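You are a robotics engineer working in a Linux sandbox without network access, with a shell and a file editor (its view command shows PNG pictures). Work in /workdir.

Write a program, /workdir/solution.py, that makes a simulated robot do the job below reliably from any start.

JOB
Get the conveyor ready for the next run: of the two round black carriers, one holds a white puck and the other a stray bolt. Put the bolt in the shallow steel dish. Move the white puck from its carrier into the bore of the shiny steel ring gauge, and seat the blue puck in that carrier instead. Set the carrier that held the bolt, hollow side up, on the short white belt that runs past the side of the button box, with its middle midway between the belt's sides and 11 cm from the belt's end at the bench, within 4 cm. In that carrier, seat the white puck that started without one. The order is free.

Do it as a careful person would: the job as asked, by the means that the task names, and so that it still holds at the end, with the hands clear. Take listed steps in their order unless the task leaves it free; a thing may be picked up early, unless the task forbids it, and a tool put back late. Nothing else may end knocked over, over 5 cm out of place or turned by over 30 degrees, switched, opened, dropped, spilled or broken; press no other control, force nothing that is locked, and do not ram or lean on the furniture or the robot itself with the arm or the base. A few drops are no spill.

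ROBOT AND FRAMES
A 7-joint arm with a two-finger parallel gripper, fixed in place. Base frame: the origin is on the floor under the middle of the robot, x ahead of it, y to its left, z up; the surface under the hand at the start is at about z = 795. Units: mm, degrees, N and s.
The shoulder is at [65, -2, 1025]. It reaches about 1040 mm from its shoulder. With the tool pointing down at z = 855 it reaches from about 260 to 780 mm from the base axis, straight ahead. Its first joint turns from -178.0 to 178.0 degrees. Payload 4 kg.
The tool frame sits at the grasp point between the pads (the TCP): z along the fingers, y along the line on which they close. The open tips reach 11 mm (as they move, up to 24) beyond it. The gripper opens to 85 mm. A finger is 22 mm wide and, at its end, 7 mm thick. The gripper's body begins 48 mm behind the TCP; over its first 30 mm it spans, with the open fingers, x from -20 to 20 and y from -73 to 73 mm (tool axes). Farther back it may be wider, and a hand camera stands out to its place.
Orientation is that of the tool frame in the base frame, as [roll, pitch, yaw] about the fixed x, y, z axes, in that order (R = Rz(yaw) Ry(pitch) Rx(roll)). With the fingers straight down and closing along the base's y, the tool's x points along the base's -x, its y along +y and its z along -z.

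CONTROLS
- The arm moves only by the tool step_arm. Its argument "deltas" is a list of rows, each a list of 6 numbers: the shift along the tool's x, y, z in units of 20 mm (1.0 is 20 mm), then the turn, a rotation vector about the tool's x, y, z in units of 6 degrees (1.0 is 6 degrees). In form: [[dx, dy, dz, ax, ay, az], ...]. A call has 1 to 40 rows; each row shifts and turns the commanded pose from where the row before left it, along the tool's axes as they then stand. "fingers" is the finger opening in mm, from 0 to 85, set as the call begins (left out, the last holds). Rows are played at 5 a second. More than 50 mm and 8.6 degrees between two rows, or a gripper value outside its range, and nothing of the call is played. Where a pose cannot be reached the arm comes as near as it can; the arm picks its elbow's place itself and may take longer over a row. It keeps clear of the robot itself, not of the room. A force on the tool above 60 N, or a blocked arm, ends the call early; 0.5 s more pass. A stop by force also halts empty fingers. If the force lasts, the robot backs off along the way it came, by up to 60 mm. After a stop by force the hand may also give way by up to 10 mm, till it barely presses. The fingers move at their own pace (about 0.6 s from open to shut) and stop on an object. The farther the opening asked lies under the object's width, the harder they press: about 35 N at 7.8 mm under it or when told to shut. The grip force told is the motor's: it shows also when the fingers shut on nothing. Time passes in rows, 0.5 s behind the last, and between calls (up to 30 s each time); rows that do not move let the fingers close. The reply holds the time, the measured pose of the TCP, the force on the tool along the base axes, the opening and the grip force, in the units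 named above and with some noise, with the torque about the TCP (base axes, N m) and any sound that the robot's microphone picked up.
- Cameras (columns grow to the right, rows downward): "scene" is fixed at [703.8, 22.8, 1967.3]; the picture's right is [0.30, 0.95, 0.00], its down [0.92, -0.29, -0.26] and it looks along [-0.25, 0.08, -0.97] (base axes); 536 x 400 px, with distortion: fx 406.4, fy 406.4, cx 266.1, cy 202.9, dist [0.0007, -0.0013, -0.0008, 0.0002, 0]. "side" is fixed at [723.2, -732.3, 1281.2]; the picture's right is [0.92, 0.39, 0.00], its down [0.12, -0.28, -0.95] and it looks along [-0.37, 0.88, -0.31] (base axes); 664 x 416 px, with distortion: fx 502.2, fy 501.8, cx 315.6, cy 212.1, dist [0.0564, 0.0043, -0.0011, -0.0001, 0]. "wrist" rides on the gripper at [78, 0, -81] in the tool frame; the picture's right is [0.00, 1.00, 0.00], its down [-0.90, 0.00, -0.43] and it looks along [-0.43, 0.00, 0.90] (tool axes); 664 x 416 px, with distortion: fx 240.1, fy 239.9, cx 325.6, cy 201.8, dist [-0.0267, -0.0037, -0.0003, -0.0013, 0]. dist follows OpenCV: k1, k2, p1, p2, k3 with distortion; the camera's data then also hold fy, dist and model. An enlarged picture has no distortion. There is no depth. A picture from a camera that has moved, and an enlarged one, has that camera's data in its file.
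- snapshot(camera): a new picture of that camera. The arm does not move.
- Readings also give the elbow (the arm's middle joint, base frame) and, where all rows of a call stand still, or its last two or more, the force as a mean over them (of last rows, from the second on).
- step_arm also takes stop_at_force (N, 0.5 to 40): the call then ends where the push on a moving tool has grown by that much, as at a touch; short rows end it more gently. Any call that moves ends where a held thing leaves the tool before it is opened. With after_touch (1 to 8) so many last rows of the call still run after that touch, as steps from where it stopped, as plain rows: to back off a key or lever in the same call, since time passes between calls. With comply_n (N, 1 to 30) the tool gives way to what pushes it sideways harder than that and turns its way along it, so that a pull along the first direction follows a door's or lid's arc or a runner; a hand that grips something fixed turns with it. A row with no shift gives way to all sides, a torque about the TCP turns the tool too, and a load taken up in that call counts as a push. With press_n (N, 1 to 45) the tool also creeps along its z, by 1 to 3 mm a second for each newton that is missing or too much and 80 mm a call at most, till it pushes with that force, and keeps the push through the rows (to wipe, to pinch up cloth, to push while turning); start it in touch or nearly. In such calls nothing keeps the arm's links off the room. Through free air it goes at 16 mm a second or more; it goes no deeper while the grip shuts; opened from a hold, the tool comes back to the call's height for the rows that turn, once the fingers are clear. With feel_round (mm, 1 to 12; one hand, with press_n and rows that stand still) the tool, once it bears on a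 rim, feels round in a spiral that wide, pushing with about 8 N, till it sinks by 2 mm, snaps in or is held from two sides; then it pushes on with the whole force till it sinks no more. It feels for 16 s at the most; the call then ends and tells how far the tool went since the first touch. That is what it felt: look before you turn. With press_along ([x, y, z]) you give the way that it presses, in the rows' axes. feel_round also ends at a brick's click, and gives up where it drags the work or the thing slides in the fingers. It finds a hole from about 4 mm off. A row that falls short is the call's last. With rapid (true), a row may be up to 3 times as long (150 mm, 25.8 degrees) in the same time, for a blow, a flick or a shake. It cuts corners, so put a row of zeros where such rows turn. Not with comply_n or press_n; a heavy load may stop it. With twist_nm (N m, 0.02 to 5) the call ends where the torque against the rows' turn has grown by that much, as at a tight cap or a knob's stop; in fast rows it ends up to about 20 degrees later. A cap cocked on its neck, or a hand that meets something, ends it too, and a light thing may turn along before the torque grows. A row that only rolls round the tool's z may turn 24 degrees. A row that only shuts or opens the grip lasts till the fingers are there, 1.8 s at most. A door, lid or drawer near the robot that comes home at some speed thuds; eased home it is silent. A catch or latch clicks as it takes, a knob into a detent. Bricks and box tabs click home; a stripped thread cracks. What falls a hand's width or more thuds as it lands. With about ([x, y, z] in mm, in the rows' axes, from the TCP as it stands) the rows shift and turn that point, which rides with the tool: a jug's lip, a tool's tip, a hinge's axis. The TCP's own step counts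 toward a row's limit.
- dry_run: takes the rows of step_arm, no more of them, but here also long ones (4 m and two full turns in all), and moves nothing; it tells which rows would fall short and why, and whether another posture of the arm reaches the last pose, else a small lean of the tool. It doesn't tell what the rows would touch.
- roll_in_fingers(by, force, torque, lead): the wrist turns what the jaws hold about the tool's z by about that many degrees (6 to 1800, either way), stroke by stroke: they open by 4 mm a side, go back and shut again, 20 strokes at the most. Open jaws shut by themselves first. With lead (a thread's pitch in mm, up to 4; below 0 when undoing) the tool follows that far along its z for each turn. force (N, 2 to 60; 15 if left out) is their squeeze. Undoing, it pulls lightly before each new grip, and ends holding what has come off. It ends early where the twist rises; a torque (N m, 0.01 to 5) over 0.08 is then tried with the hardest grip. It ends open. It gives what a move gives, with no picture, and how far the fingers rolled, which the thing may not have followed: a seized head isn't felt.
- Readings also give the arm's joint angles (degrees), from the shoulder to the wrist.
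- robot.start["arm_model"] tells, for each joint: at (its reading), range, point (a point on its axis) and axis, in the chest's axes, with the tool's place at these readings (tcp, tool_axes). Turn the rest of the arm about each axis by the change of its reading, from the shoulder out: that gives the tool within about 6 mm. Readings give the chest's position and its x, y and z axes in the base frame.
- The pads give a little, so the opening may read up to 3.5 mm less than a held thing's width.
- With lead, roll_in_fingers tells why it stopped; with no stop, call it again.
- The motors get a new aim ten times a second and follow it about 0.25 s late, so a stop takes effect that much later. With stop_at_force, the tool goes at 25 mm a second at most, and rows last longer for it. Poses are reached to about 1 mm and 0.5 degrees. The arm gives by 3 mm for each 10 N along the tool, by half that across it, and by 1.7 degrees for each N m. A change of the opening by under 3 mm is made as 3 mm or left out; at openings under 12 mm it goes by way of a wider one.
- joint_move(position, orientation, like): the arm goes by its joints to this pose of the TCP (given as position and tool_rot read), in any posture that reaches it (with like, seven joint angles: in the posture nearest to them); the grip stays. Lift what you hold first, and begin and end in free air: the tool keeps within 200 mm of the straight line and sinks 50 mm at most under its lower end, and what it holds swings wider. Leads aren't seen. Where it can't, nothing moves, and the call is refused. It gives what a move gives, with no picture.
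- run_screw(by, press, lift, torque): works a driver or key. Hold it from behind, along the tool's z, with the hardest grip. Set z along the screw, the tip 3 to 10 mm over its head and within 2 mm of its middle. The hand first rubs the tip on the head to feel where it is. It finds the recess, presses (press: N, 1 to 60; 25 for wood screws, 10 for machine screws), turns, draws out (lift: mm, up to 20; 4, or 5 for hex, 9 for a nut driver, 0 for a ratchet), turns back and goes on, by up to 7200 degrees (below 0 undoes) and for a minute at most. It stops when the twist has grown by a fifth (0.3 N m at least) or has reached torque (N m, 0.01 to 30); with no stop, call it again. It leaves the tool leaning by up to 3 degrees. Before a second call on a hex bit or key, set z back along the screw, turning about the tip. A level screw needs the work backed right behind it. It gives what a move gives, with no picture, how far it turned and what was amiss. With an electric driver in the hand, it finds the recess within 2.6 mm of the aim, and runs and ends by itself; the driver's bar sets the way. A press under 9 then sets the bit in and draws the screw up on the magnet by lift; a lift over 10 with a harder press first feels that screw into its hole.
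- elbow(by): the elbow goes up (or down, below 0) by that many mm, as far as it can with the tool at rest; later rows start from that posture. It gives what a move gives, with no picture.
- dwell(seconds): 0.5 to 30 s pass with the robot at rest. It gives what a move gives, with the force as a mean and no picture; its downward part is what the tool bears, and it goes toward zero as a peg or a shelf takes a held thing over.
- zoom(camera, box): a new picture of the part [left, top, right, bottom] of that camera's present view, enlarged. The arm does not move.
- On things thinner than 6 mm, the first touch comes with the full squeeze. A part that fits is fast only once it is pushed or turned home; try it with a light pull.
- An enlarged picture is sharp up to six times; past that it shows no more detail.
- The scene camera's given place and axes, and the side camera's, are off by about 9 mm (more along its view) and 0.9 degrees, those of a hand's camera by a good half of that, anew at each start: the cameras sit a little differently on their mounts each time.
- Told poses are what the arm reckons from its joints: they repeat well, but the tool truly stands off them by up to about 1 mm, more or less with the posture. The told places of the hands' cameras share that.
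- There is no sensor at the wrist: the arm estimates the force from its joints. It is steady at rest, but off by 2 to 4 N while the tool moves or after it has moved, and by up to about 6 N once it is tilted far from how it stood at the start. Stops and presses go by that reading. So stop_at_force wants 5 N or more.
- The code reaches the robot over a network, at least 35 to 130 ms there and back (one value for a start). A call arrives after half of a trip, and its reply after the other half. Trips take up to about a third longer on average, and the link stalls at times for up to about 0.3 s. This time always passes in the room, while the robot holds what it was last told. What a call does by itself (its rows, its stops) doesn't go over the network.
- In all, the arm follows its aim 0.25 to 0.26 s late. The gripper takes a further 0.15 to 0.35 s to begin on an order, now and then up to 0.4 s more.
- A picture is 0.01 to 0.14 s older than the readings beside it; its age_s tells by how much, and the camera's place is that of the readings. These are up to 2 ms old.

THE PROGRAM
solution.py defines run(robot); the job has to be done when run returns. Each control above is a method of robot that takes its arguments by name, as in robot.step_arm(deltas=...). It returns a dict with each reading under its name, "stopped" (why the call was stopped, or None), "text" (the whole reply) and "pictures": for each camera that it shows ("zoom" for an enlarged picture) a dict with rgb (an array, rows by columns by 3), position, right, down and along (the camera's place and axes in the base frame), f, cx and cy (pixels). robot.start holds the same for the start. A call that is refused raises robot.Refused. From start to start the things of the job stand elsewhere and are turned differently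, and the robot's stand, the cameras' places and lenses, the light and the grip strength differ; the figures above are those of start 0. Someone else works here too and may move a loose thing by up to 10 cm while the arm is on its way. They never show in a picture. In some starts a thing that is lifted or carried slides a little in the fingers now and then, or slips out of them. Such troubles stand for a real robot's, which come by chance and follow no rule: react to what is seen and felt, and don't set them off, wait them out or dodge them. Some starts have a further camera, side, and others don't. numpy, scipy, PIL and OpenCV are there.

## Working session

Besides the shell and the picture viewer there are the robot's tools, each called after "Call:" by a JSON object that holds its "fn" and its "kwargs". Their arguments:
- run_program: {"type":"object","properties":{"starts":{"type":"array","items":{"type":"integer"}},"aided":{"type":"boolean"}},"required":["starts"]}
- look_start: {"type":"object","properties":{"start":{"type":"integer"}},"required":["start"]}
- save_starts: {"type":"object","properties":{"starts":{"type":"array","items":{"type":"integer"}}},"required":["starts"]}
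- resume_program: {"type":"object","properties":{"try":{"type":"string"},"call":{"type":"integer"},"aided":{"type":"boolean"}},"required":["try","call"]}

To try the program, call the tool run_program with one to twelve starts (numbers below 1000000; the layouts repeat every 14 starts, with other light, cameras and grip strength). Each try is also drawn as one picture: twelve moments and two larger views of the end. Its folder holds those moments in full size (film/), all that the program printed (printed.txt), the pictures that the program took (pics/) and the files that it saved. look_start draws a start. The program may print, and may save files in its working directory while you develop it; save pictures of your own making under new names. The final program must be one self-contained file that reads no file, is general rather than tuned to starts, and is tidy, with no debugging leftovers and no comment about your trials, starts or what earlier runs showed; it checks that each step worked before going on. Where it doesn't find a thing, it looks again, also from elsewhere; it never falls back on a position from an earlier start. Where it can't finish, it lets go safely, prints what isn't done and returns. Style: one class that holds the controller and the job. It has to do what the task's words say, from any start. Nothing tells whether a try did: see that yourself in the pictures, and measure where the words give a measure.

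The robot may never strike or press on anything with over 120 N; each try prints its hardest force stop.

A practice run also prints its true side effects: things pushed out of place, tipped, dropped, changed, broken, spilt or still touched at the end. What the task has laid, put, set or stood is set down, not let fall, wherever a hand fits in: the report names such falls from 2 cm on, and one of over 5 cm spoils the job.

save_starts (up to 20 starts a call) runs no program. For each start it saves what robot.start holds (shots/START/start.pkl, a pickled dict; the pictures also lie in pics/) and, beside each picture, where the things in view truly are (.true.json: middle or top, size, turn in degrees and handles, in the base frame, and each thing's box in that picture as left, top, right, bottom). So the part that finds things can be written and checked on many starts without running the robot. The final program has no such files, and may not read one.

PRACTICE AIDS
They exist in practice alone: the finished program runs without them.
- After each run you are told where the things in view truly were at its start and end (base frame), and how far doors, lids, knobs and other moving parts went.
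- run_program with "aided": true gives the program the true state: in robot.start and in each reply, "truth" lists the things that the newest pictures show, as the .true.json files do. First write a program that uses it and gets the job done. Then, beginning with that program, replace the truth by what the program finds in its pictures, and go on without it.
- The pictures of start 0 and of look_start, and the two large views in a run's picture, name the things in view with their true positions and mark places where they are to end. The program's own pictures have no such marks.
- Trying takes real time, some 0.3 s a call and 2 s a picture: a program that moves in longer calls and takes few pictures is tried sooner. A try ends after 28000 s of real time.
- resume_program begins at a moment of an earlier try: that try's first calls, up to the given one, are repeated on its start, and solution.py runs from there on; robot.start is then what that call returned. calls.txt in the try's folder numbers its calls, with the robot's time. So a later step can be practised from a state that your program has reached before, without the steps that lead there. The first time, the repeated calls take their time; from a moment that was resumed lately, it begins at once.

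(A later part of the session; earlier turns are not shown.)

Call:
{"fn": "run_program", "kwargs": {"starts": [0,1,2,3], "aided": true}}

```text
start 0: the program ran to its end; ended at 231 s after 158 calls; force stops 0; side effects: none; picture: runs/009_start0/film.png
truly, at the start (base frame, mm): bolt middle [383.0, 40.0, 812.0], turned -90.0 degrees; scrap dish top [475.0, 522.0, 799.0], turned -97.0 degrees; puck middle [746.0, 314.0, 963.0], turned -90.0 degrees; ring gauge bore top [217.0, 109.0, 795.0], turned -91.0 degrees; puck middle [295.0, -134.0, 804.0], turned 88.0 degrees; carrier top [746.0, 314.0, 953.0], turned -90.0 degrees; puck carrier middle [383.0, 40.0, 801.0], turned -90.0 degrees; cross belt start top [750.0, 110.0, 945.0], turned -90.0 degrees; puck middle [406.0, 207.0, 804.0], turned 146.0 degrees; carrier top [383.0, 40.0, 803.0], turned -90.0 degrees; ring gauge middle [217.0, 109.0, 802.0], turned -91.0 degrees
truly, at the end (base frame, mm): bolt middle [476.0, 521.0, 808.0], turned -131.0 degrees; scrap dish top [475.0, 522.0, 799.0], turned -97.0 degrees; puck middle [217.0, 109.0, 804.0], turned 180.0 degrees; ring gauge bore top [217.0, 109.0, 795.0], turned -91.0 degrees; puck middle [746.0, 313.0, 963.0], turned -132.0 degrees; carrier top [746.0, 314.0, 953.0], turned -90.0 degrees; puck carrier middle [749.0, 114.0, 951.0], turned 2.0 degrees; cross belt start top [750.0, 110.0, 945.0], turned -90.0 degrees; puck middle [749.0, 114.0, 962.0], turned 76.0 degrees; carrier top [749.0, 114.0, 953.0], turned 2.0 degrees; puck carrier middle [746.0, 314.0, 952.0], turned -90.0 degrees; plain steel dish middle [475.0, 522.0, 811.0], turned -97.0 degrees
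truly, parts that move: start button slides from 0 (shut) to 4 (open) mm: -0 at the start, -0 to -0 on the way, -0 at the end; stop button slides from 0 (shut) to 4 (open) mm: -0 at the start, -0 to -0 on the way, -0 at the end; direction switch turns from -30 (shut) to 30 (open) degrees: -30 at the start, -30 to -30 on the way, -30 at the end; reset button slides from 0 (shut) to 4 (open) mm: -0 at the start, -0 to -0 on the way, -0 at the end; jog button slides from 0 (shut) to 4 (open) mm: -0 at the start, -0 to -0 on the way, -0 at the end; camera hold switch turns from -30 (shut) to 30 (open) degrees: -30 at the start, -30 to -30 on the way, -30 at the end; read button slides from 0 (shut) to 4 (open) mm: -0 at the start, -0 to -0 on the way, -0 at the end
height over floor 0.7123583761338068
puck_into: the puck stays on the rim of the ring gauge
height over floor 0.06093585341807284
height over floor 0.38566892436131184

start 1: the program ran to its end; ended at 307 s after 201 calls; force stops 0; side effects: none; picture: runs/009_start1/film.png
truly, at the start (base frame, mm): bolt middle [385.0, 90.0, 812.0], turned -90.0 degrees; scrap dish top [492.0, 530.0, 799.0], turned 92.0 degrees; puck middle [746.0, 364.0, 963.0], turned -90.0 degrees; ring gauge bore top [315.0, 290.0, 795.0], turned 140.0 degrees; puck middle [278.0, -57.0, 804.0], turned 14.0 degrees; carrier top [746.0, 364.0, 953.0], turned -90.0 degrees; puck carrier middle [385.0, 90.0, 801.0], turned -90.0 degrees; cross belt start top [750.0, 160.0, 945.0], turned -90.0 degrees; puck middle [467.0, 369.0, 804.0], turned 111.0 degrees; carrier top [385.0, 90.0, 803.0], turned -90.0 degrees; ring gauge middle [315.0, 290.0, 802.0], turned 140.0 degrees
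truly, at the end (base frame, mm): bolt middle [491.0, 528.0, 808.0], turned -101.0 degrees; scrap dish top [492.0, 530.0, 799.0], turned 92.0 degrees; puck middle [314.0, 290.0, 804.0], turned -16.0 degrees; ring gauge bore top [314.0, 290.0, 795.0], turned 140.0 degrees; puck middle [745.0, 364.0, 963.0], turned -167.0 degrees; carrier top [746.0, 364.0, 953.0], turned -90.0 degrees; puck carrier middle [737.0, 172.0, 951.0], turned -6.0 degrees; cross belt start top [750.0, 160.0, 945.0], turned -90.0 degrees; puck middle [737.0, 173.0, 962.0], turned 48.0 degrees; carrier top [737.0, 172.0, 953.0], turned -6.0 degrees; puck carrier middle [746.0, 364.0, 952.0], turned -90.0 degrees; plain steel dish middle [492.0, 530.0, 811.0], turned 92.0 degrees
truly, parts that move: start button slides from 0 (shut) to 4 (open) mm: -0 at the start, -0 to -0 on the way, -0 at the end; stop button slides from 0 (shut) to 4 (open) mm: -0 at the start, -0 to -0 on the way, -0 at the end; direction switch turns from -30 (shut) to 30 (open) degrees: -30 at the start, -30 to -30 on the way, -30 at the end; reset button slides from 0 (shut) to 4 (open) mm: -0 at the start, -0 to -0 on the way, -0 at the end; jog button slides from 0 (shut) to 4 (open) mm: -0 at the start, -0 to -0 on the way, -0 at the end; camera hold switch turns from -30 (shut) to 30 (open) degrees: -30 at the start, -30 to -30 on the way, -30 at the end
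height over floor 1.361142130507801
puck_into: the carried white puck slipped out of the fingers
puck_into: the carried white puck slipped out of the fingers
height over floor 1.1356385963873663
puck_into: the blue puck slipped out of the fingers
puck_into: the blue puck slipped out of the fingers
height over floor 1.0308769475384452

start 2: the program ran to its end; ended at 222 s after 157 calls; force stops 0; side effects: none; picture: runs/009_start2/film.png
truly, at the start (base frame, mm): bolt middle [440.0, 90.0, 812.0], turned -90.0 degrees; scrap dish top [480.0, 531.0, 799.0], turned 68.0 degrees; puck middle [746.0, 364.0, 963.0], turned -90.0 degrees; ring gauge bore top [249.0, 226.0, 795.0], turned -118.0 degrees; puck middle [366.0, -88.0, 804.0], turned -87.0 degrees; carrier top [746.0, 364.0, 953.0], turned -90.0 degrees; puck carrier middle [440.0, 90.0, 801.0], turned -90.0 degrees; cross belt start top [750.0, 160.0, 945.0], turned -90.0 degrees; puck middle [425.0, 212.0, 804.0], turned 36.0 degrees; carrier top [440.0, 90.0, 803.0], turned -90.0 degrees; ring gauge middle [249.0, 226.0, 802.0], turned -118.0 degrees
truly, at the end (base frame, mm): bolt middle [482.0, 535.0, 808.0], turned -111.0 degrees; scrap dish top [480.0, 531.0, 799.0], turned 68.0 degrees; puck middle [249.0, 226.0, 804.0], turned 0.0 degrees; ring gauge bore top [249.0, 226.0, 795.0], turned -118.0 degrees; puck middle [747.0, 364.0, 963.0], turned -107.0 degrees; carrier top [746.0, 364.0, 953.0], turned -90.0 degrees; puck carrier middle [738.0, 169.0, 951.0], turned -6.0 degrees; cross belt start top [750.0, 160.0, 945.0], turned -90.0 degrees; puck middle [739.0, 169.0, 962.0], turned -24.0 degrees; carrier top [738.0, 169.0, 953.0], turned -6.0 degrees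; puck carrier middle [746.0, 364.0, 952.0], turned -90.0 degrees; plain steel dish middle [480.0, 531.0, 811.0], turned 68.0 degrees
truly, parts that move: start button slides from 0 (shut) to 4 (open) mm: -0 at the start, -0 to -0 on the way, -0 at the end; stop button slides from 0 (shut) to 4 (open) mm: -0 at the start, -0 to -0 on the way, -0 at the end; direction switch turns from -30 (shut) to 30 (open) degrees: -30 at the start, -30 to -30 on the way, -30 at the end; reset button slides from 0 (shut) to 4 (open) mm: -0 at the start, -0 to -0 on the way, -0 at the end; jog button slides from 0 (shut) to 4 (open) mm: -0 at the start, -0 to -0 on the way, -0 at the end; camera hold switch turns from -30 (shut) to 30 (open) degrees: -30 at the start, -30 to -30 on the way, -30 at the end; read button slides from 0 (shut) to 4 (open) mm: -0 at the start, -0 to -0 on the way, -0 at the end
height over floor 1.0163212254057044
puck_into: the puck stays on the rim of the ring gauge
height over floor 0.5515448595442649
height over floor 1.001354054406761

start 3: the program crashed; ended at 113 s after 66 calls; force stops 0; side effects: carrier is still touched; picture: runs/009_start3/film.png
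truly, at the start (base frame, mm): bolt middle [463.0, 90.0, 812.0], turned -90.0 degrees; scrap dish top [421.0, 515.0, 799.0], turned -35.0 degrees; puck middle [796.0, 364.0, 963.0], turned -90.0 degrees; ring gauge bore top [312.0, 222.0, 795.0], turned -172.0 degrees; puck middle [356.0, 102.0, 804.0], turned -90.0 degrees; carrier top [796.0, 364.0, 953.0], turned -90.0 degrees; puck carrier middle [463.0, 90.0, 801.0], turned -90.0 degrees; cross belt start top [800.0, 160.0, 945.0], turned -90.0 degrees; puck middle [532.0, 263.0, 804.0], turned 75.0 degrees; carrier top [463.0, 90.0, 803.0], turned -90.0 degrees; ring gauge middle [312.0, 222.0, 802.0], turned -172.0 degrees; plain steel dish middle [421.0, 515.0, 811.0], turned -35.0 degrees
truly, at the end (base frame, mm): bolt middle [425.0, 520.0, 808.0], turned -121.0 degrees; scrap dish top [421.0, 515.0, 799.0], turned -35.0 degrees; puck middle [796.0, 364.0, 963.0], turned -90.0 degrees; ring gauge bore top [312.0, 222.0, 795.0], turned -172.0 degrees; puck middle [356.0, 102.0, 804.0], turned -90.0 degrees; carrier top [796.0, 364.0, 953.0], turned -90.0 degrees; puck carrier middle [464.0, 90.0, 1233.0], turned -88.0 degrees; cross belt start top [800.0, 160.0, 945.0], turned -90.0 degrees; puck middle [532.0, 263.0, 804.0], turned 75.0 degrees; carrier top [464.0, 90.0, 1234.0], turned -88.0 degrees
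truly, parts that move: start button slides from 0 (shut) to 4 (open) mm: -0 at the start, -0 to -0 on the way, -0 at the end; direction switch turns from -30 (shut) to 30 (open) degrees: -30 at the start, -30 to -30 on the way, -30 at the end; stop button slides from 0 (shut) to 4 (open) mm: -0 at the start, -0 to -0 on the way, -0 at the end; reset button slides from 0 (shut) to 4 (open) mm: -0 at the start, -0 to -0 on the way, -0 at the end; jog button slides from 0 (shut) to 4 (open) mm: -0 at the start, -0 to -0 on the way, -0 at the end
carrier_to_belt: it found no way there; nothing moved
carrier_to_belt: it found no way there; nothing moved
carrier_to_belt: it found no way there; nothing moved
carrier_to_belt: it found no way there; nothing moved
carrier_to_belt: it found no way there; nothing moved
Traceback (most recent call last):
  File "solution.py", line 1064, in run
    try: job.run()
         ~~~~~~~^^
  File "solution.py", line 1002, in run
    self.attempt(self.carrier_to_belt)
    ~~~~~~~~~~~~^^^^^^^^^^^^^^^^^^^^^^
  File "solution.py", line 987, in attempt
    raise RuntimeError(step.__name__)
RuntimeError: carrier_to_belt
```

```bash
cd /workdir; sed -n '/> carrier_to_belt/,/> puck_into/p' runs/009_start1/dev.log | cut -c1-200 | head -50; echo ......; sed -n '/> carrier_to_belt/,$p' runs/009_start3/dev.log | cut -c1-200 | sed -n 14,32p
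```

```text
> carrier_to_belt () call 45
  > pick_carrier (bolt carrier) call 45
    #46 step_arm {'fingers': 85.0} t 91.8 [492.0, 528.4, 854.5] [-179.9, -0.4, 80.2] F [-1.1, -1.8, 0.6] w 85.0 0.0  
    > inspect (bolt carrier, ., 24) call 46
      #47 step_arm  t 93.6 [482.0, 516.1, 994.6] [-179.9, -0.4, 80.2] F [-1.4, -1.2, 0.7] w 85.0 0.1  
      #48 joint_move  t 99.0 [335.3, 70.8, 914.3] [-179.9, -0.3, 19.9] F [0.6, -0.2, 0.1] w 85.0 0.1  
      #49 zoom -> pic 050
         truth bolt:491,528,808/0 dish:492,530,799/ puck:746,364,963/0 puck:278,-57,804/0 carrier:385,90,801/0 puck:467,369,804/0 gauge:315,290,802/0
      fit_outline ({shape=carrier at=[384.99  89.35 794.93] up=[0. 0. 1.]}, 10.00, 1, 0.01) -> {shape=carrier at=[384.64  89.51 794.89] up=[-0. -0.  1.] support=1.00}
      = 20
    #50 step_arm {'fingers': 24.0} t 100.8 [335.3, 71.3, 914.0] [-179.9, -0.2, 20.0] F [0.4, -0.1, 0.0] w 23.8 0.1  
    #51 step_arm  t 102.3 [369.2, 130.9, 840.1] [180.0, 0.2, 20.0] F [0.1, -0.2, 2.1] w 23.8 0.0  
    #52 step_arm {'stop_at_force': 8} t 105.6 [370.0, 131.1, 826.9] [180.0, 0.1, 20.0] F [-1.2, -2.6, 1.4] w 23.8 0.0 stopped in row 12: the force on the tool changed by as much as was asked; the comm
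    #53 step_arm  t 106.4 [370.1, 131.3, 826.9] [-179.9, 0.1, 20.0] F [-1.2, -2.3, 1.0] w 23.8 0.1  
    > grip (bolt carrier, 6, 17) call 53
      #54 step_arm {'fingers': 0.0} t 107.6 [370.2, 131.3, 827.4] [-179.9, 0.0, 20.0] F [-1.0, -2.6, 2.4] w 11.7 40.8  
      #55 step_arm  t 108.8 [369.3, 130.5, 857.1] [-179.9, 0.1, 20.0] F [-1.0, -2.5, -0.1] w 11.7 40.5  
            in hand [-0.33 44.07 26.02] tilt 0
      held {shape=carrier at=[-0.72 44.26 32.44] up=[-0. -0. -1.] support=1.00}
  > set_down ([694.97 161.84 977.51 104.22  -0.     0.1 ], 24) call 55
    #56 step_arm  t 110.6 [369.1, 130.4, 994.7] [-179.9, 0.1, 20.0] F [-2.3, -1.4, 0.7] w 11.7 40.8  
          in hand [-0.11 44.04 25.62] tilt 0
    #57 joint_move  t 116.1 [695.4, 161.7, 1007.5] [-179.8, 0.2, 104.2] F [-1.7, -1.6, 0.0] w 11.7 40.4  
          in hand [-0.38 43.91 25.35] tilt 0
    #58 step_arm {'stop_at_force': 8} t 117.5 [695.2, 161.5, 987.0] [-180.0, -0.2, 104.2] F [-0.8, -0.4, 0.6] w 11.7 41.0  
          in hand [-0.41 44.07 26.  ] tilt 0
    #59 step_arm {'stop_at_force': 7} t 120.2 [694.8, 161.4, 977.2] [-180.0, -0.1, 104.2] F [0.0, 0.8, 3.9] w 11.7 40.2 stopped in row 11: the force on the tool changed by as much as was asked; the co
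          in hand [-0.12 43.51 25.2 ] tilt 0
    > release (24) call 59
      #60 step_arm {'fingers': 24.0} t 121.2 [694.8, 161.4, 977.0] [-180.0, -0.1, 104.2] F [-0.5, 0.7, 3.5] w 23.8 0.1  
      #61 step_arm  t 122.4 [694.7, 161.4, 1007.3] [-180.0, -0.1, 104.3] F [-1.8, 1.3, 2.1] w 23.8 0.0  
> puck_into (loose white puck, bolt carrier, 8.00) call 61
......
    #53 step_arm  t 100.8 [455.7, 132.8, 826.7] [-179.9, 0.0, 9.9] F [0.1, -1.3, 0.0] w 24.3 0.1  
    > grip (bolt carrier, 6, 17) call 53
      #54 step_arm {'fingers': 0.0} t 102.0 [455.7, 132.9, 827.4] [-179.9, 0.0, 9.9] F [0.0, -0.9, 0.6] w 11.1 24.8  
      #55 step_arm  t 103.2 [455.5, 132.7, 857.7] [-179.9, 0.0, 9.9] F [-0.2, -0.1, -2.5] w 11.1 24.7  
            in hand [ 2.02 43.74 25.62] tilt 0
      held {shape=carrier at=[-0.15 44.03 32.69] up=[-0. -0. -1.] support=1.00}
  > set_down ([725.51 150.07 914.87 102.7   -0.   194.6 ], 24) call 55
    #56 step_arm  t 105.8 [455.0, 132.5, 1095.7] [-179.9, 0.0, 9.9] F [2.2, 0.3, -2.4] w 11.1 24.9  
          in hand [ 1.56 43.46 25.62] tilt 0
    !! Refused('it found no way there; nothing moved')
  !! Refused('it found no way there; nothing moved')
> back_off () call 56
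  #57 step_arm  t 107.0 [455.8, 132.6, 1130.4] [-179.8, 0.0, 9.9] F [0.2, 1.0, -2.9] w 11.1 24.9  
        in hand [ 1.74 43.64 26.25] tilt 0
> carrier_to_belt () call 57
  > set_down ([725.51 150.07 914.87 102.7   -0.   194.6 ], 24) call 57
    !! Refused('it found no way there; nothing moved')
  !! Refused('it found no way there; nothing moved')
> back_off () call 57
```

```bash
cd /workdir; sed -n '/> puck_into (carried white/,/> puck_into (blue/p' runs/009_start1/dev.log | cut -c1-190 | head -90
```

```text
> puck_into (carried white puck, ring gauge, 0.00) call 91
  > pick_puck (carried white puck, [314. 298. 795.]) call 91
    #92 step_arm {'fingers': 85.0} t 155.5 [712.3, 162.3, 1044.8] [-179.7, -29.9, 19.9] F [0.3, -0.2, -0.9] w 85.0 0.1  
    > inspect (carried white puck, .) call 92
      #93 joint_move  t 157.4 [722.6, 363.0, 1028.7] [179.9, -30.2, 30.1] F [0.4, 0.1, -1.1] w 85.0 0.1  
      #94 zoom -> pic 095
         truth bolt:491,528,808/0 dish:492,530,799/ puck:746,364,963/0 puck:278,-57,804/0 carrier:737,172,951/0 puck:737,173,962/0 carrier:746,364,952/0
      fit_outline ({shape=puck at=[746. 376. 953.] up=[0. 0. 1.]}, 10.00, 3.00, 0.01) -> {shape=puck at=[745.82 363.38 954.2 ] up=[ 0. -0.  1.] support=1.00}
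      = 30
    #95 step_arm  t 158.5 [745.0, 363.0, 1000.0] [180.0, -30.0, 30.0] F [-1.0, 0.6, 1.6] w 85.0 0.1  
    #96 step_arm {'stop_at_force': 8} t 160.1 [745.2, 362.8, 978.9] [179.9, -30.0, 30.1] F [-0.8, 0.0, -0.1] w 85.0 0.1  
    #97 zoom -> pic 098
       truth bolt:491,528,808/0 dish:492,530,799/ puck:746,364,963/0 puck:278,-57,804/0 carrier:737,172,951/0 puck:737,173,962/0 carrier:746,364,952/0
    fit_outline ({shape=puck at=[745.82 363.38 954.2 ] up=[0. 0. 1.] support=1.00}, 6, 1, 0.01) -> {shape=puck at=[746.19 363.25 954.04] up=[0. 0. 1.] support=1.00}
    > grip (carried white puck, 70, 80) call 97
      #98 step_arm {'fingers': 0.0} t 161.9 [744.8, 362.8, 979.8] [180.0, -30.0, 30.0] F [-0.6, 0.2, 1.5] w 75.7 40.2  
      #99 step_arm  t 163.1 [745.0, 363.0, 1009.2] [180.0, -30.0, 30.0] F [-2.5, 0.1, -3.4] w 75.7 40.6  
            in hand [-7.42 -0.37 15.58] tilt 0
      held {shape=puck at=[-11.64   0.31  23.02] up=[ 0.5   0.   -0.87] support=1.00}
    > measure_load () call 99
      #100 zoom -> pic 101
         truth bolt:491,528,808/0 dish:492,530,799/ puck:746,364,992/0 puck:278,-57,804/0 carrier:737,172,951/0 puck:737,173,962/0 carrier:746,364,952/0
      fit_outline ({shape=puck at=[746.39 363.45 983.44] up=[0. 0. 1.] support=1.00}, 10.00) -> {shape=puck at=[746.63 363.09 982.84] up=[0. 0. 1.] support=0.63}
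      held {shape=puck at=[-11.91   0.74  23.56] up=[ 0.5   0.   -0.87] support=1.00}
      = True
  > seat_puck (ring gauge, 0.00) call 100
    > inspect (ring gauge, ., 75.70, ()) call 100
      #101 step_arm  t 164.7 [744.4, 363.1, 1095.5] [180.0, -30.0, 30.0] F [-1.1, 1.0, -1.7] w 75.7 40.2  
            in hand [-6.66  0.02 15.21] tilt 0
      #102 joint_move  t 169.3 [543.0, 249.6, 988.8] [-179.9, -30.1, 76.2] F [0.6, 1.0, 1.5] w 18.3 3.4 the held thing left the tool; the commanded pose is now the measured one heard: thud
            in hand [-87.14  12.1  163.07] tilt 0
      !! RuntimeError('the carried white puck slipped out of the fingers')
    !! RuntimeError('the carried white puck slipped out of the fingers')
  !! RuntimeError('the carried white puck slipped out of the fingers')
> back_off () call 102
  #103 step_arm  t 170.6 [542.4, 250.0, 1023.8] [-180.0, -30.2, 76.1] F [1.2, 0.5, -0.5] w 0.0 32.9  
> puck_into (carried white puck, ring gauge, 0.00) call 103
  > pick_puck (carried white puck, [314. 298. 795.]) call 103
    #104 step_arm {'fingers': 85.0} t 172.2 [542.4, 250.0, 1023.8] [-179.9, -30.2, 76.1] F [1.3, 0.4, -0.6] w 84.6 0.0  
    > inspect (carried white puck, .) call 104
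      > search (carried white puck) call 104
        #105 joint_move  t 176.6 [504.6, 227.5, 1052.3] [-179.9, -19.9, 30.3] F [-1.0, 1.8, -1.1] w 84.6 0.2  
        #106 snapshot -> pic 107
           truth bolt:491,528,808/0 dish:492,530,799/ puck:556,253,804/0 puck:278,-57,804/0 carrier:737,172,951/0 puck:737,173,962/0 carrier:746,364,952/0 gauge:315,290,802/0
        sighting (carried white puck, 160) -> [554.03 252.9  795.  ]
      #107 joint_move  t 183.1 [530.9, 265.9, 871.0] [-180.0, -30.0, -30.0] F [-0.2, -0.4, -1.5] w 84.6 0.1  
      #108 zoom -> pic 109
         truth bolt:491,528,808/0 dish:492,530,799/ puck:556,253,804/0 puck:278,-57,804/0 carrier:737,172,951/0 puck:737,173,962/0 gauge:315,290,802/0 carrier:746,364,952/0
      fit_outline ({shape=puck at=[554.03 252.9  795.  ] up=[0. 0. 1.] support=1.00}, 10.00, 3.00, 0.01) -> {shape=puck at=[555.87 251.91 793.92] up=[ 0. -0.  1.] support=0.80}
      = -30
    #109 step_arm  t 184.2 [555.3, 252.6, 839.1] [179.9, -30.0, -29.9] F [-1.3, -0.9, 0.4] w 84.6 0.1  
    #110 step_arm {'stop_at_force': 8} t 185.8 [555.3, 252.2, 819.0] [179.9, -30.0, -29.9] F [-0.9, -1.9, 0.8] w 84.6 0.1  
    #111 zoom -> pic 112
       truth bolt:491,528,808/0 dish:492,530,799/ puck:556,253,804/0 puck:278,-57,804/0 carrier:737,172,951/0 puck:737,173,962/0 gauge:315,290,802/0 carrier:746,364,952/0
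    fit_outline ({shape=puck at=[555.87 251.91 793.92] up=[0. 0. 1.] support=0.80}, 6, 1, 0.01) -> {shape=puck at=[556.26 251.79 795.09] up=[ 0. -0.  1.] support=0.75}
    > grip (carried white puck, 70, 80) call 111
      #112 step_arm {'fingers': 0.0} t 187.8 [555.2, 252.3, 819.2] [-180.0, -30.1, -29.9] F [-0.9, -2.1, 0.5] w 76.0 40.3  
      #113 step_arm  t 189.0 [555.0, 252.1, 849.4] [-179.9, -30.1, -30.0] F [-2.2, 0.3, -1.0] w 74.1 2.5  
            in hand [-20.73  -0.84  39.31] tilt 1
      held {shape=puck at=[-11.08  -0.09  21.45] up=[ 0.5   0.   -0.87] support=0.75}
    > measure_load () call 113
      #114 zoom -> pic 115
         truth bolt:491,528,808/0 dish:492,530,799/ puck:556,251,804/0 puck:278,-57,804/0 carrier:737,172,951/0 puck:737,173,962/0 carrier:746,364,952/0 gauge:315,290,802/0
      fit_outline ({shape=puck at=[556.08 251.62 825.29] up=[-0. -0.  1.] support=0.75}, 10.00) -> {shape=puck at=[565.1  256.68 832.86] up=[-0. -0.  1.] support=0.18}
      held {shape=puck at=[-11.08  -0.09  21.45] up=[ 0.5   0.   -0.87] support=0.75}
      = False
  > seat_puck (ring gauge, 0.00) call 114
    > inspect (ring gauge, ., 76.00, ()) call 114
      #115 joint_move  t 189.9 [555.1, 252.0, 848.9] [-180.0, -30.1, -29.9] F [-1.8, 0.9, -0.4] w 25.4 0.3 the held thing left the tool; the commanded pose is now the measured one 
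            in hand [-21.41   0.42  39.49] tilt 0
      !! RuntimeError('the carried white puck slipped out of the fingers')
    !! RuntimeError('the carried white puck slipped out of the fingers')
  !! RuntimeError('the carried white puck slipped out of the fingers')
> back_off () call 115
  #116 step_arm  t 191.1 [555.2, 251.9, 884.0] [-180.0, -30.1, -29.9] F [-2.7, -0.2, -2.0] w 0.0 32.7  
> puck_into (carried white puck, ring gauge, 0.00) call 116
  > pick_puck (carried white puck, [314. 298. 795.]) call 116
    #117 step_arm {'fingers': 85.0} t 192.7 [554.6, 251.7, 883.8] [-180.0, -30.1, -29.9] F [-1.6, -0.1, -1.0] w 85.0 0.1  
    > inspect (carried white puck, .) call 117
      > search (carried white puck) call 117
        #118 joint_move  t 198.0 [513.7, 236.1, 1052.5] [179.8, -20.1, 19.8] F [0.1, -1.0, -2.1] w 85.0 0.1  
        #119 snapshot -> pic 120
           truth bolt:491,528,808/0 dish:492,530,799/ puck:556,251,804/0 puck:278,-57,804/0 carrier:737,172,951/0 puck:737,173,962/0 carrier:746,364,952/0 gauge:315,290,802/0
        sighting (carried white puck, 160) -> [554.16 251.49 795.  ]
      #120 joint_move  t 203.6 [531.1, 264.7, 870.3] [179.7, -30.0, -29.7] F [-0.2, -0.6, 0.8] w 85.0 0.1  
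      #121 zoom -> pic 122
         truth bolt:491,528,808/0 dish:492,530,799/ puck:556,251,804/0 puck:278,-57,804/0 carrier:737,172,951/0 puck:737,173,962/0 gauge:315,290,802/0 carrier:746,364,952/0
      fit_outline ({shape=puck at=[554.16 251.49 795.  ] up=[0. 0. 1.] support=0.75}, 10.00, 3.00, 0.01) -> {shape=puck at=[556.04 251.01 793.85] up=[ 0. -0.  1.] support=0.78}
      = -30
    #122 step_arm  t 204.9 [555.4, 251.4, 838.7] [180.0, -29.9, -29.9] F [-1.6, -1.1, 0.4] w 85.0 0.1  
```

```bash
cd /workdir; sed -n '/> puck_into (loose white/,$p' runs/009_start1/dev.log | grep -E "in hand|left the tool|heard|grip \(|'fingers': 0|!! .*\)$" | grep -v '^    *!! ' | cut -c1-170 | awk '{$1=$1};1' | paste -sd' ' | sed 's/> grip/\n> grip/g; s/in hand//g' | cut -c1-1200
```

```text
> grip (loose white puck, 70, 80) call 68 #69 step_arm {'fingers': 0.0} t 134.8 [467.0, 367.6, 820.3] [-179.9, -29.8, 80.1] F [-0.9, 0.8, 1.0] w 76.0 40.1  [-6.51 -0.37 14.71] tilt 0  [-5.79 0.49 14.09] tilt 0  [-11.6 -0.19 21.82] tilt 2  [-11.48 0.14 22.23] tilt 2  [-11.31 0.23 21.87] tilt 2  [-11.18 -0.21 22.17] tilt 2  [-10.66 -0.39 22.26] tilt 2  [-11.31 0.17 22.21] tilt 2  [-11.36 -0.54 22.08] tilt 2  [-11.46 -0.32 22.14] tilt 1 
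> grip (carried white puck, 70, 80) call 97 #98 step_arm {'fingers': 0.0} t 161.9 [744.8, 362.8, 979.8] [180.0, -30.0, 30.0] F [-0.6, 0.2, 1.5] w 75.7 40.2  [-7.42 -0.37 15.58] tilt 0  [-6.66 0.02 15.21] tilt 0 #102 joint_move t 169.3 [543.0, 249.6, 988.8] [-179.9, -30.1, 76.2] F [0.6, 1.0, 1.5] w 18.3 3.4 the held thing left the tool; the commanded pose is now the measur  [-87.14 12.1 163.07] tilt 0 !! RuntimeError('the carried white puck slipped out of the fingers') 
> grip (carried white puck, 70, 80) call 111 #112 step_arm {'fingers': 0.0} t 187.8 [555.2, 252.3, 819.2] [-180.0, -30.1, -29.9] F [-0.9, -2.1, 0.5] w 76.0 40.3  [-20.73 -0.84 39.31] tilt 1 #115 joint_move t 189.9 [555.1, 252.0, 848.9] [-180.0, -30.1, -29.9] F [-1.8, 0.9, -0.4] w 25.4 0.3 the held thing left the tool; the commanded pose is now the mea  [-21.41 0.42 39.49] tilt 0 !! RuntimeError('the carried white puck slipped out of the fingers') 
> grip (carried white puck, 70, 80) call 124 #125 step_arm {'fingers': 0.0} t 208.3 [555.2, 251.7, 819.2] [180.0, -29.9, -29.9] F [-2.1, -0.2, 1.6] w 75.7 40.5  [-6.52 0.14 13.32] tilt 0  [-8.29 0.2 16.23] tilt 0  [-8.57 -0.33 16.64] tilt 0  [-8.29 0.14 16.34] tilt 0  [-8.3 0.24 16.57] tilt 0  [-8.53 -0.28 17.24] tilt 0  [-8.47 -0.12 16.13] tilt 0 
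> grip (blue puck, 70, 80) call 148 #149 step_arm {'fingers': 0.0} t 234.2 [278.5, -57.2, 820.5] [-179.7, -30.1, -110.1] F [-0.7, 0.1, 3.7] w 76.0 40.5  [-7.65 0.3 13.59] tilt 0  [-7.53 0.03 14.25] tilt 0 #153 joint_move t 242.6 [568.7, 212.8, 1019.4] [-179.6, -29.9, -7.3] F [-0.5, 0.0, -0.5] w 42.1 3.3 the held thing left the tool; the commanded pose is now the mea  [120.49 19.04 135.37] tilt 0 !! RuntimeError('the blue puck slipped out of the fingers') 
> grip (blue puck, 70, 80) call 163 #164 step_arm {'fingers': 0.0} t 260.6 [579.4, 220.3, 819.2] [179.9, -29.9, -40.0] F [-1.1, -0.6, 0.7] w 75.7 40.7  [-6.39 -0.36 13.17] tilt 0 #167 step_arm t 263.3 [579.2, 219.6, 919.1] [-179.9, -29.9, -39.9] F [-1.9, -2.5, -1.6] w 33.5 2.6 stopped in row 4: the held thing left the tool; the commanded po  [-57.62 -1.41 99.64] tilt 0 !! RuntimeError('the blue puck slipped out of the fingers') 
> grip (blue puck, 70, 80) call 178 #179 step_arm {'fingers': 0.0} t 284.1 [579.9, 220.6, 819.4] [180.0, -30.1, -40.0] F [-2.3, -3.0, 1.6] w 75.7 40.1  [-7.51 -0.18 12.75] tilt 0  [-7.66 -0.15 13.01] tilt 0  [-6.92 0.23 12.75] tilt 0  [-6.75 -0.07 13.08] tilt 0  [-7.32 0.34 12.63] tilt 0  [-7.16 0.31 13.07] tilt 0  [-7.42 -0.18 12.81] tilt 0  [-7.26 0.31 13.24] tilt 0  [-6.96 0.08 13.07] tilt 0
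```

```bash
cd /workdir; sed -n '/> seat_puck (ring/,/> puck_into (blue/p' runs/009_start0/dev.log | grep -v "truth\|in hand\|held {\|= True\|zoom" | cut -c1-210 | head -60
```

```text
  > seat_puck (ring gauge, 0.00) call 102
    > inspect (ring gauge, ., 76.00, ()) call 102
      #103 step_arm  t 168.5 [745.5, 311.7, 1094.0] [179.8, -30.0, 20.2] F [-1.0, -0.4, -2.5] w 76.0 34.8  
      #104 joint_move  t 176.9 [183.8, 208.4, 910.0] [179.7, -30.2, -69.9] F [1.6, 1.4, -0.8] w 76.0 34.5  
      fit_outline ({shape=ring at=[220. 108. 795.] up=[0. 0. 1.]}, 10.00, 0.70, 0.01) -> {shape=ring at=[218.6  107.95 794.59] up=[-0. -0.  1.] support=0.79}
      = -70
    #106 step_arm  t 178.7 [218.9, 109.1, 860.1] [179.7, -30.1, -69.9] F [1.9, 0.6, -1.4] w 76.0 34.7  
    > measure_load () call 106
      fit_outline ({shape=puck at=[218.76 107.4  834.31] up=[0. 0. 1.] support=1.00}, 10.00) -> {shape=puck at=[218.6  108.18 834.27] up=[0. 0. 1.] support=0.69}
    #108 step_arm  t 179.9 [218.9, 108.6, 839.6] [179.7, -30.2, -69.8] F [1.3, 1.1, -1.3] w 76.0 35.0  
    fit_outline ({shape=ring at=[218.6  107.95 794.59] up=[-0. -0.  1.] support=0.79}, 3.00) -> {shape=ring at=[218.17 108.51 795.3 ] up=[-0. -0.  1.] support=0.83}
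    > measure_load (pic) call 109
      fit_outline ({shape=puck at=[218.62 107.63 813.77] up=[0. 0. 1.] support=1.00}, 5) -> {shape=puck at=[218.85 107.63 813.59] up=[0. 0. 1.] support=0.78}
    #110 step_arm  t 180.9 [217.9, 109.7, 839.9] [179.7, -30.2, -69.8] F [0.7, 1.0, -1.1] w 76.0 34.2  
    fit_outline ({shape=ring at=[218.17 108.51 795.3 ] up=[-0. -0.  1.] support=0.83}, 3.00) -> {shape=ring at=[217.89 108.83 795.33] up=[-0. -0.  1.] support=0.83}
    > measure_load (pic) call 111
      fit_outline ({shape=puck at=[217.85 108.73 813.89] up=[0. 0. 1.] support=1.00}, 5) -> {shape=puck at=[217.99 109.   814.02] up=[0. 0. 1.] support=0.74}
    #112 step_arm {'stop_at_force': 6} t 182.8 [218.1, 109.9, 834.7] [179.9, -30.1, -69.9] F [0.8, 0.7, -0.6] w 76.0 34.5 stopped in row 6: the force on the tool changed by as much as was asked; the commanded p
    !! RuntimeError('the puck stays on the rim of the ring gauge')
  !! RuntimeError('the puck stays on the rim of the ring gauge')
> back_off () call 112
  #113 step_arm  t 184.0 [218.4, 109.6, 870.1] [179.9, -30.1, -69.9] F [-0.5, 1.2, -1.3] w 76.0 34.4  
> puck_into (carried white puck, ring gauge, 0.00) call 113
  > seat_puck (ring gauge, 0.00) call 113
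    > inspect (ring gauge, ., 76.00, ()) call 113
      #114 joint_move  t 185.7 [181.8, 208.6, 910.1] [-180.0, -30.2, -70.3] F [1.0, -0.4, -0.8] w 76.0 34.5  
      fit_outline ({shape=ring at=[217.89 108.83 795.33] up=[0. 0. 1.] support=0.83}, 10.00, 0.70, 0.01) -> {shape=ring at=[218.54 107.73 794.89] up=[-0. -0.  1.] support=0.81}
      = -70
    #116 step_arm  t 187.4 [217.9, 107.6, 860.0] [-180.0, -30.2, -70.3] F [1.2, 1.5, 0.1] w 76.0 34.4  
    > measure_load () call 116
      fit_outline ({shape=puck at=[218.09 106.94 834.11] up=[-0.  0.  1.] support=1.00}, 10.00) -> {shape=puck at=[218.18 106.79 834.19] up=[-0.  0.  1.] support=0.79}
    #118 step_arm  t 188.7 [218.0, 108.3, 839.8] [180.0, -30.3, -70.3] F [1.7, 0.3, -0.3] w 76.0 34.6  
    fit_outline ({shape=ring at=[218.54 107.73 794.89] up=[-0. -0.  1.] support=0.81}, 3.00) -> {shape=ring at=[218.11 108.77 795.37] up=[-0. -0.  1.] support=0.82}
    > measure_load (pic) call 119
      fit_outline ({shape=puck at=[218.3  107.45 813.99] up=[-0.  0.  1.] support=1.00}, 5) -> {shape=puck at=[218.41 107.36 814.04] up=[-0.  0.  1.] support=0.81}
    #120 step_arm  t 189.6 [217.9, 110.0, 840.7] [179.5, -29.9, -70.1] F [1.3, 0.0, -0.5] w 76.0 34.7  
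    fit_outline ({shape=ring at=[218.11 108.77 795.37] up=[-0. -0.  1.] support=0.82}, 3.00) -> {shape=ring at=[217.9  108.57 795.3 ] up=[-0. -0.  1.] support=0.82}
    > measure_load (pic) call 121
      fit_outline ({shape=puck at=[218.06 109.17 814.93] up=[ 0.01 -0.    1.  ] support=1.00}, 5) -> {shape=puck at=[217.66 108.92 814.59] up=[ 0.01 -0.    1.  ] support=0.79}
    #122 step_arm {'stop_at_force': 6} t 192.7 [218.0, 109.6, 827.5] [179.8, -29.9, -70.1] F [1.2, 0.4, -0.5] w 76.0 34.5 stopped in row 12: the force on the tool changed by as much as was asked; the commanded 
    > release (85.00) call 122
      #123 step_arm {'fingers': 85.0} t 193.9 [218.0, 109.6, 827.5] [179.8, -29.9, -70.1] F [1.2, 1.0, -0.3] w 84.8 0.1  
      #124 step_arm  t 195.1 [217.4, 109.7, 857.0] [179.8, -29.9, -70.1] F [0.0, 0.2, -1.0] w 84.8 0.0  
  > seated (carried white puck, ring gauge, 0.00) call 124
    > inspect (carried white puck, .) call 124
      #125 step_arm  t 196.1 [217.5, 110.3, 885.2] [179.8, -29.8, -70.2] F [0.3, -0.9, -0.2] w 84.8 0.1  
      #126 joint_move  t 197.1 [204.1, 132.3, 891.8] [-179.8, -30.2, -60.2] F [0.0, -0.9, 0.5] w 84.8 0.0  
      fit_outline ({shape=puck at=[217.88 108.56 801.39] up=[0. 0. 1.] support=1.00}, 10.00, 3.00, 5) -> {shape=puck at=[218.4  108.9  794.98] up=[-0.02 -0.02  1.  ] support=0.93}
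      = -60
    fit_outline ({shape=ring at=[217.9  108.57 795.3 ] up=[0. 0. 1.] support=0.82}, 4, 0.50, 0.01) -> {shape=ring at=[218.23 108.53 794.92] up=[ 0. -0.  1.] support=0.98}
    = 0.06
> puck_into (blue puck, belt carrier, 8.00) call 128
```

```bash
cd /workdir; for s in 0 1 2 3; do echo == $s; grep -E "spot_belt|belt_end" runs/009_start$s/dev.log | cut -c1-200; grep solve_mount runs/009_start$s/dev.log | tail -1; done
```

```text
== 0
  spot_belt ([710. 200. 945.]) -> (0.70, {end=[627.78 116.12 945.  ] heading=-1.50})
  spot_belt ([627.78 116.12 945.  ]) -> (0.77, {end=[633.78 112.12 945.  ] heading=0.00})
  belt_end ({end=[633.78 112.12 945.  ] heading=0.00}) -> [639.78 112.12 945.  ]
  solve_mount  -> ([ 3.04  7.02 -0.22  0.41 -0.51 -0.53], {shape=carrier at=[383.77  38.72 795.15]}, 0.18)
== 1
  spot_belt ([710. 200. 945.]) -> (0.69, {end=[624. 170. 945.] heading=0.00})
  spot_belt ([624. 170. 945.]) -> (0.73, {end=[628. 172. 945.] heading=0.00})
  belt_end ({end=[628. 172. 945.] heading=0.00}) -> [628. 172. 945.]
  solve_mount  -> ([ 6.03 -1.53  7.18  0.05  0.03  0.49], {shape=carrier at=[384.99  89.35 794.93]}, 0.15)
== 2
  spot_belt ([710. 200. 945.]) -> (0.73, {end=[624. 170. 945.] heading=0.00})
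  spot_belt ([624. 170. 945.]) -> (0.77, {end=[628. 170. 945.] heading=0.00})
  belt_end ({end=[628. 170. 945.] heading=0.00}) -> [628. 170. 945.]
  solve_mount  -> ([ 3.66 -0.99  3.97  0.07  0.52 -0.1 ], {shape=carrier at=[440.16  89.57 794.93]}, 0.21)
== 3
  spot_belt ([710. 200. 945.]) -> (0.67, {end=[654. 166. 945.] heading=0.00})
  spot_belt ([654. 166. 945.]) -> (0.74, {end=[668. 164. 945.] heading=0.00})
  belt_end ({end=[668. 164. 945.] heading=0.00}) -> [678. 164. 945.]
  solve_mount  -> ([ 1.48 -5.71 -1.74  0.1  -0.08 -0.09], {shape=carrier at=[463.22  89.34 794.69]}, 0.17)
```

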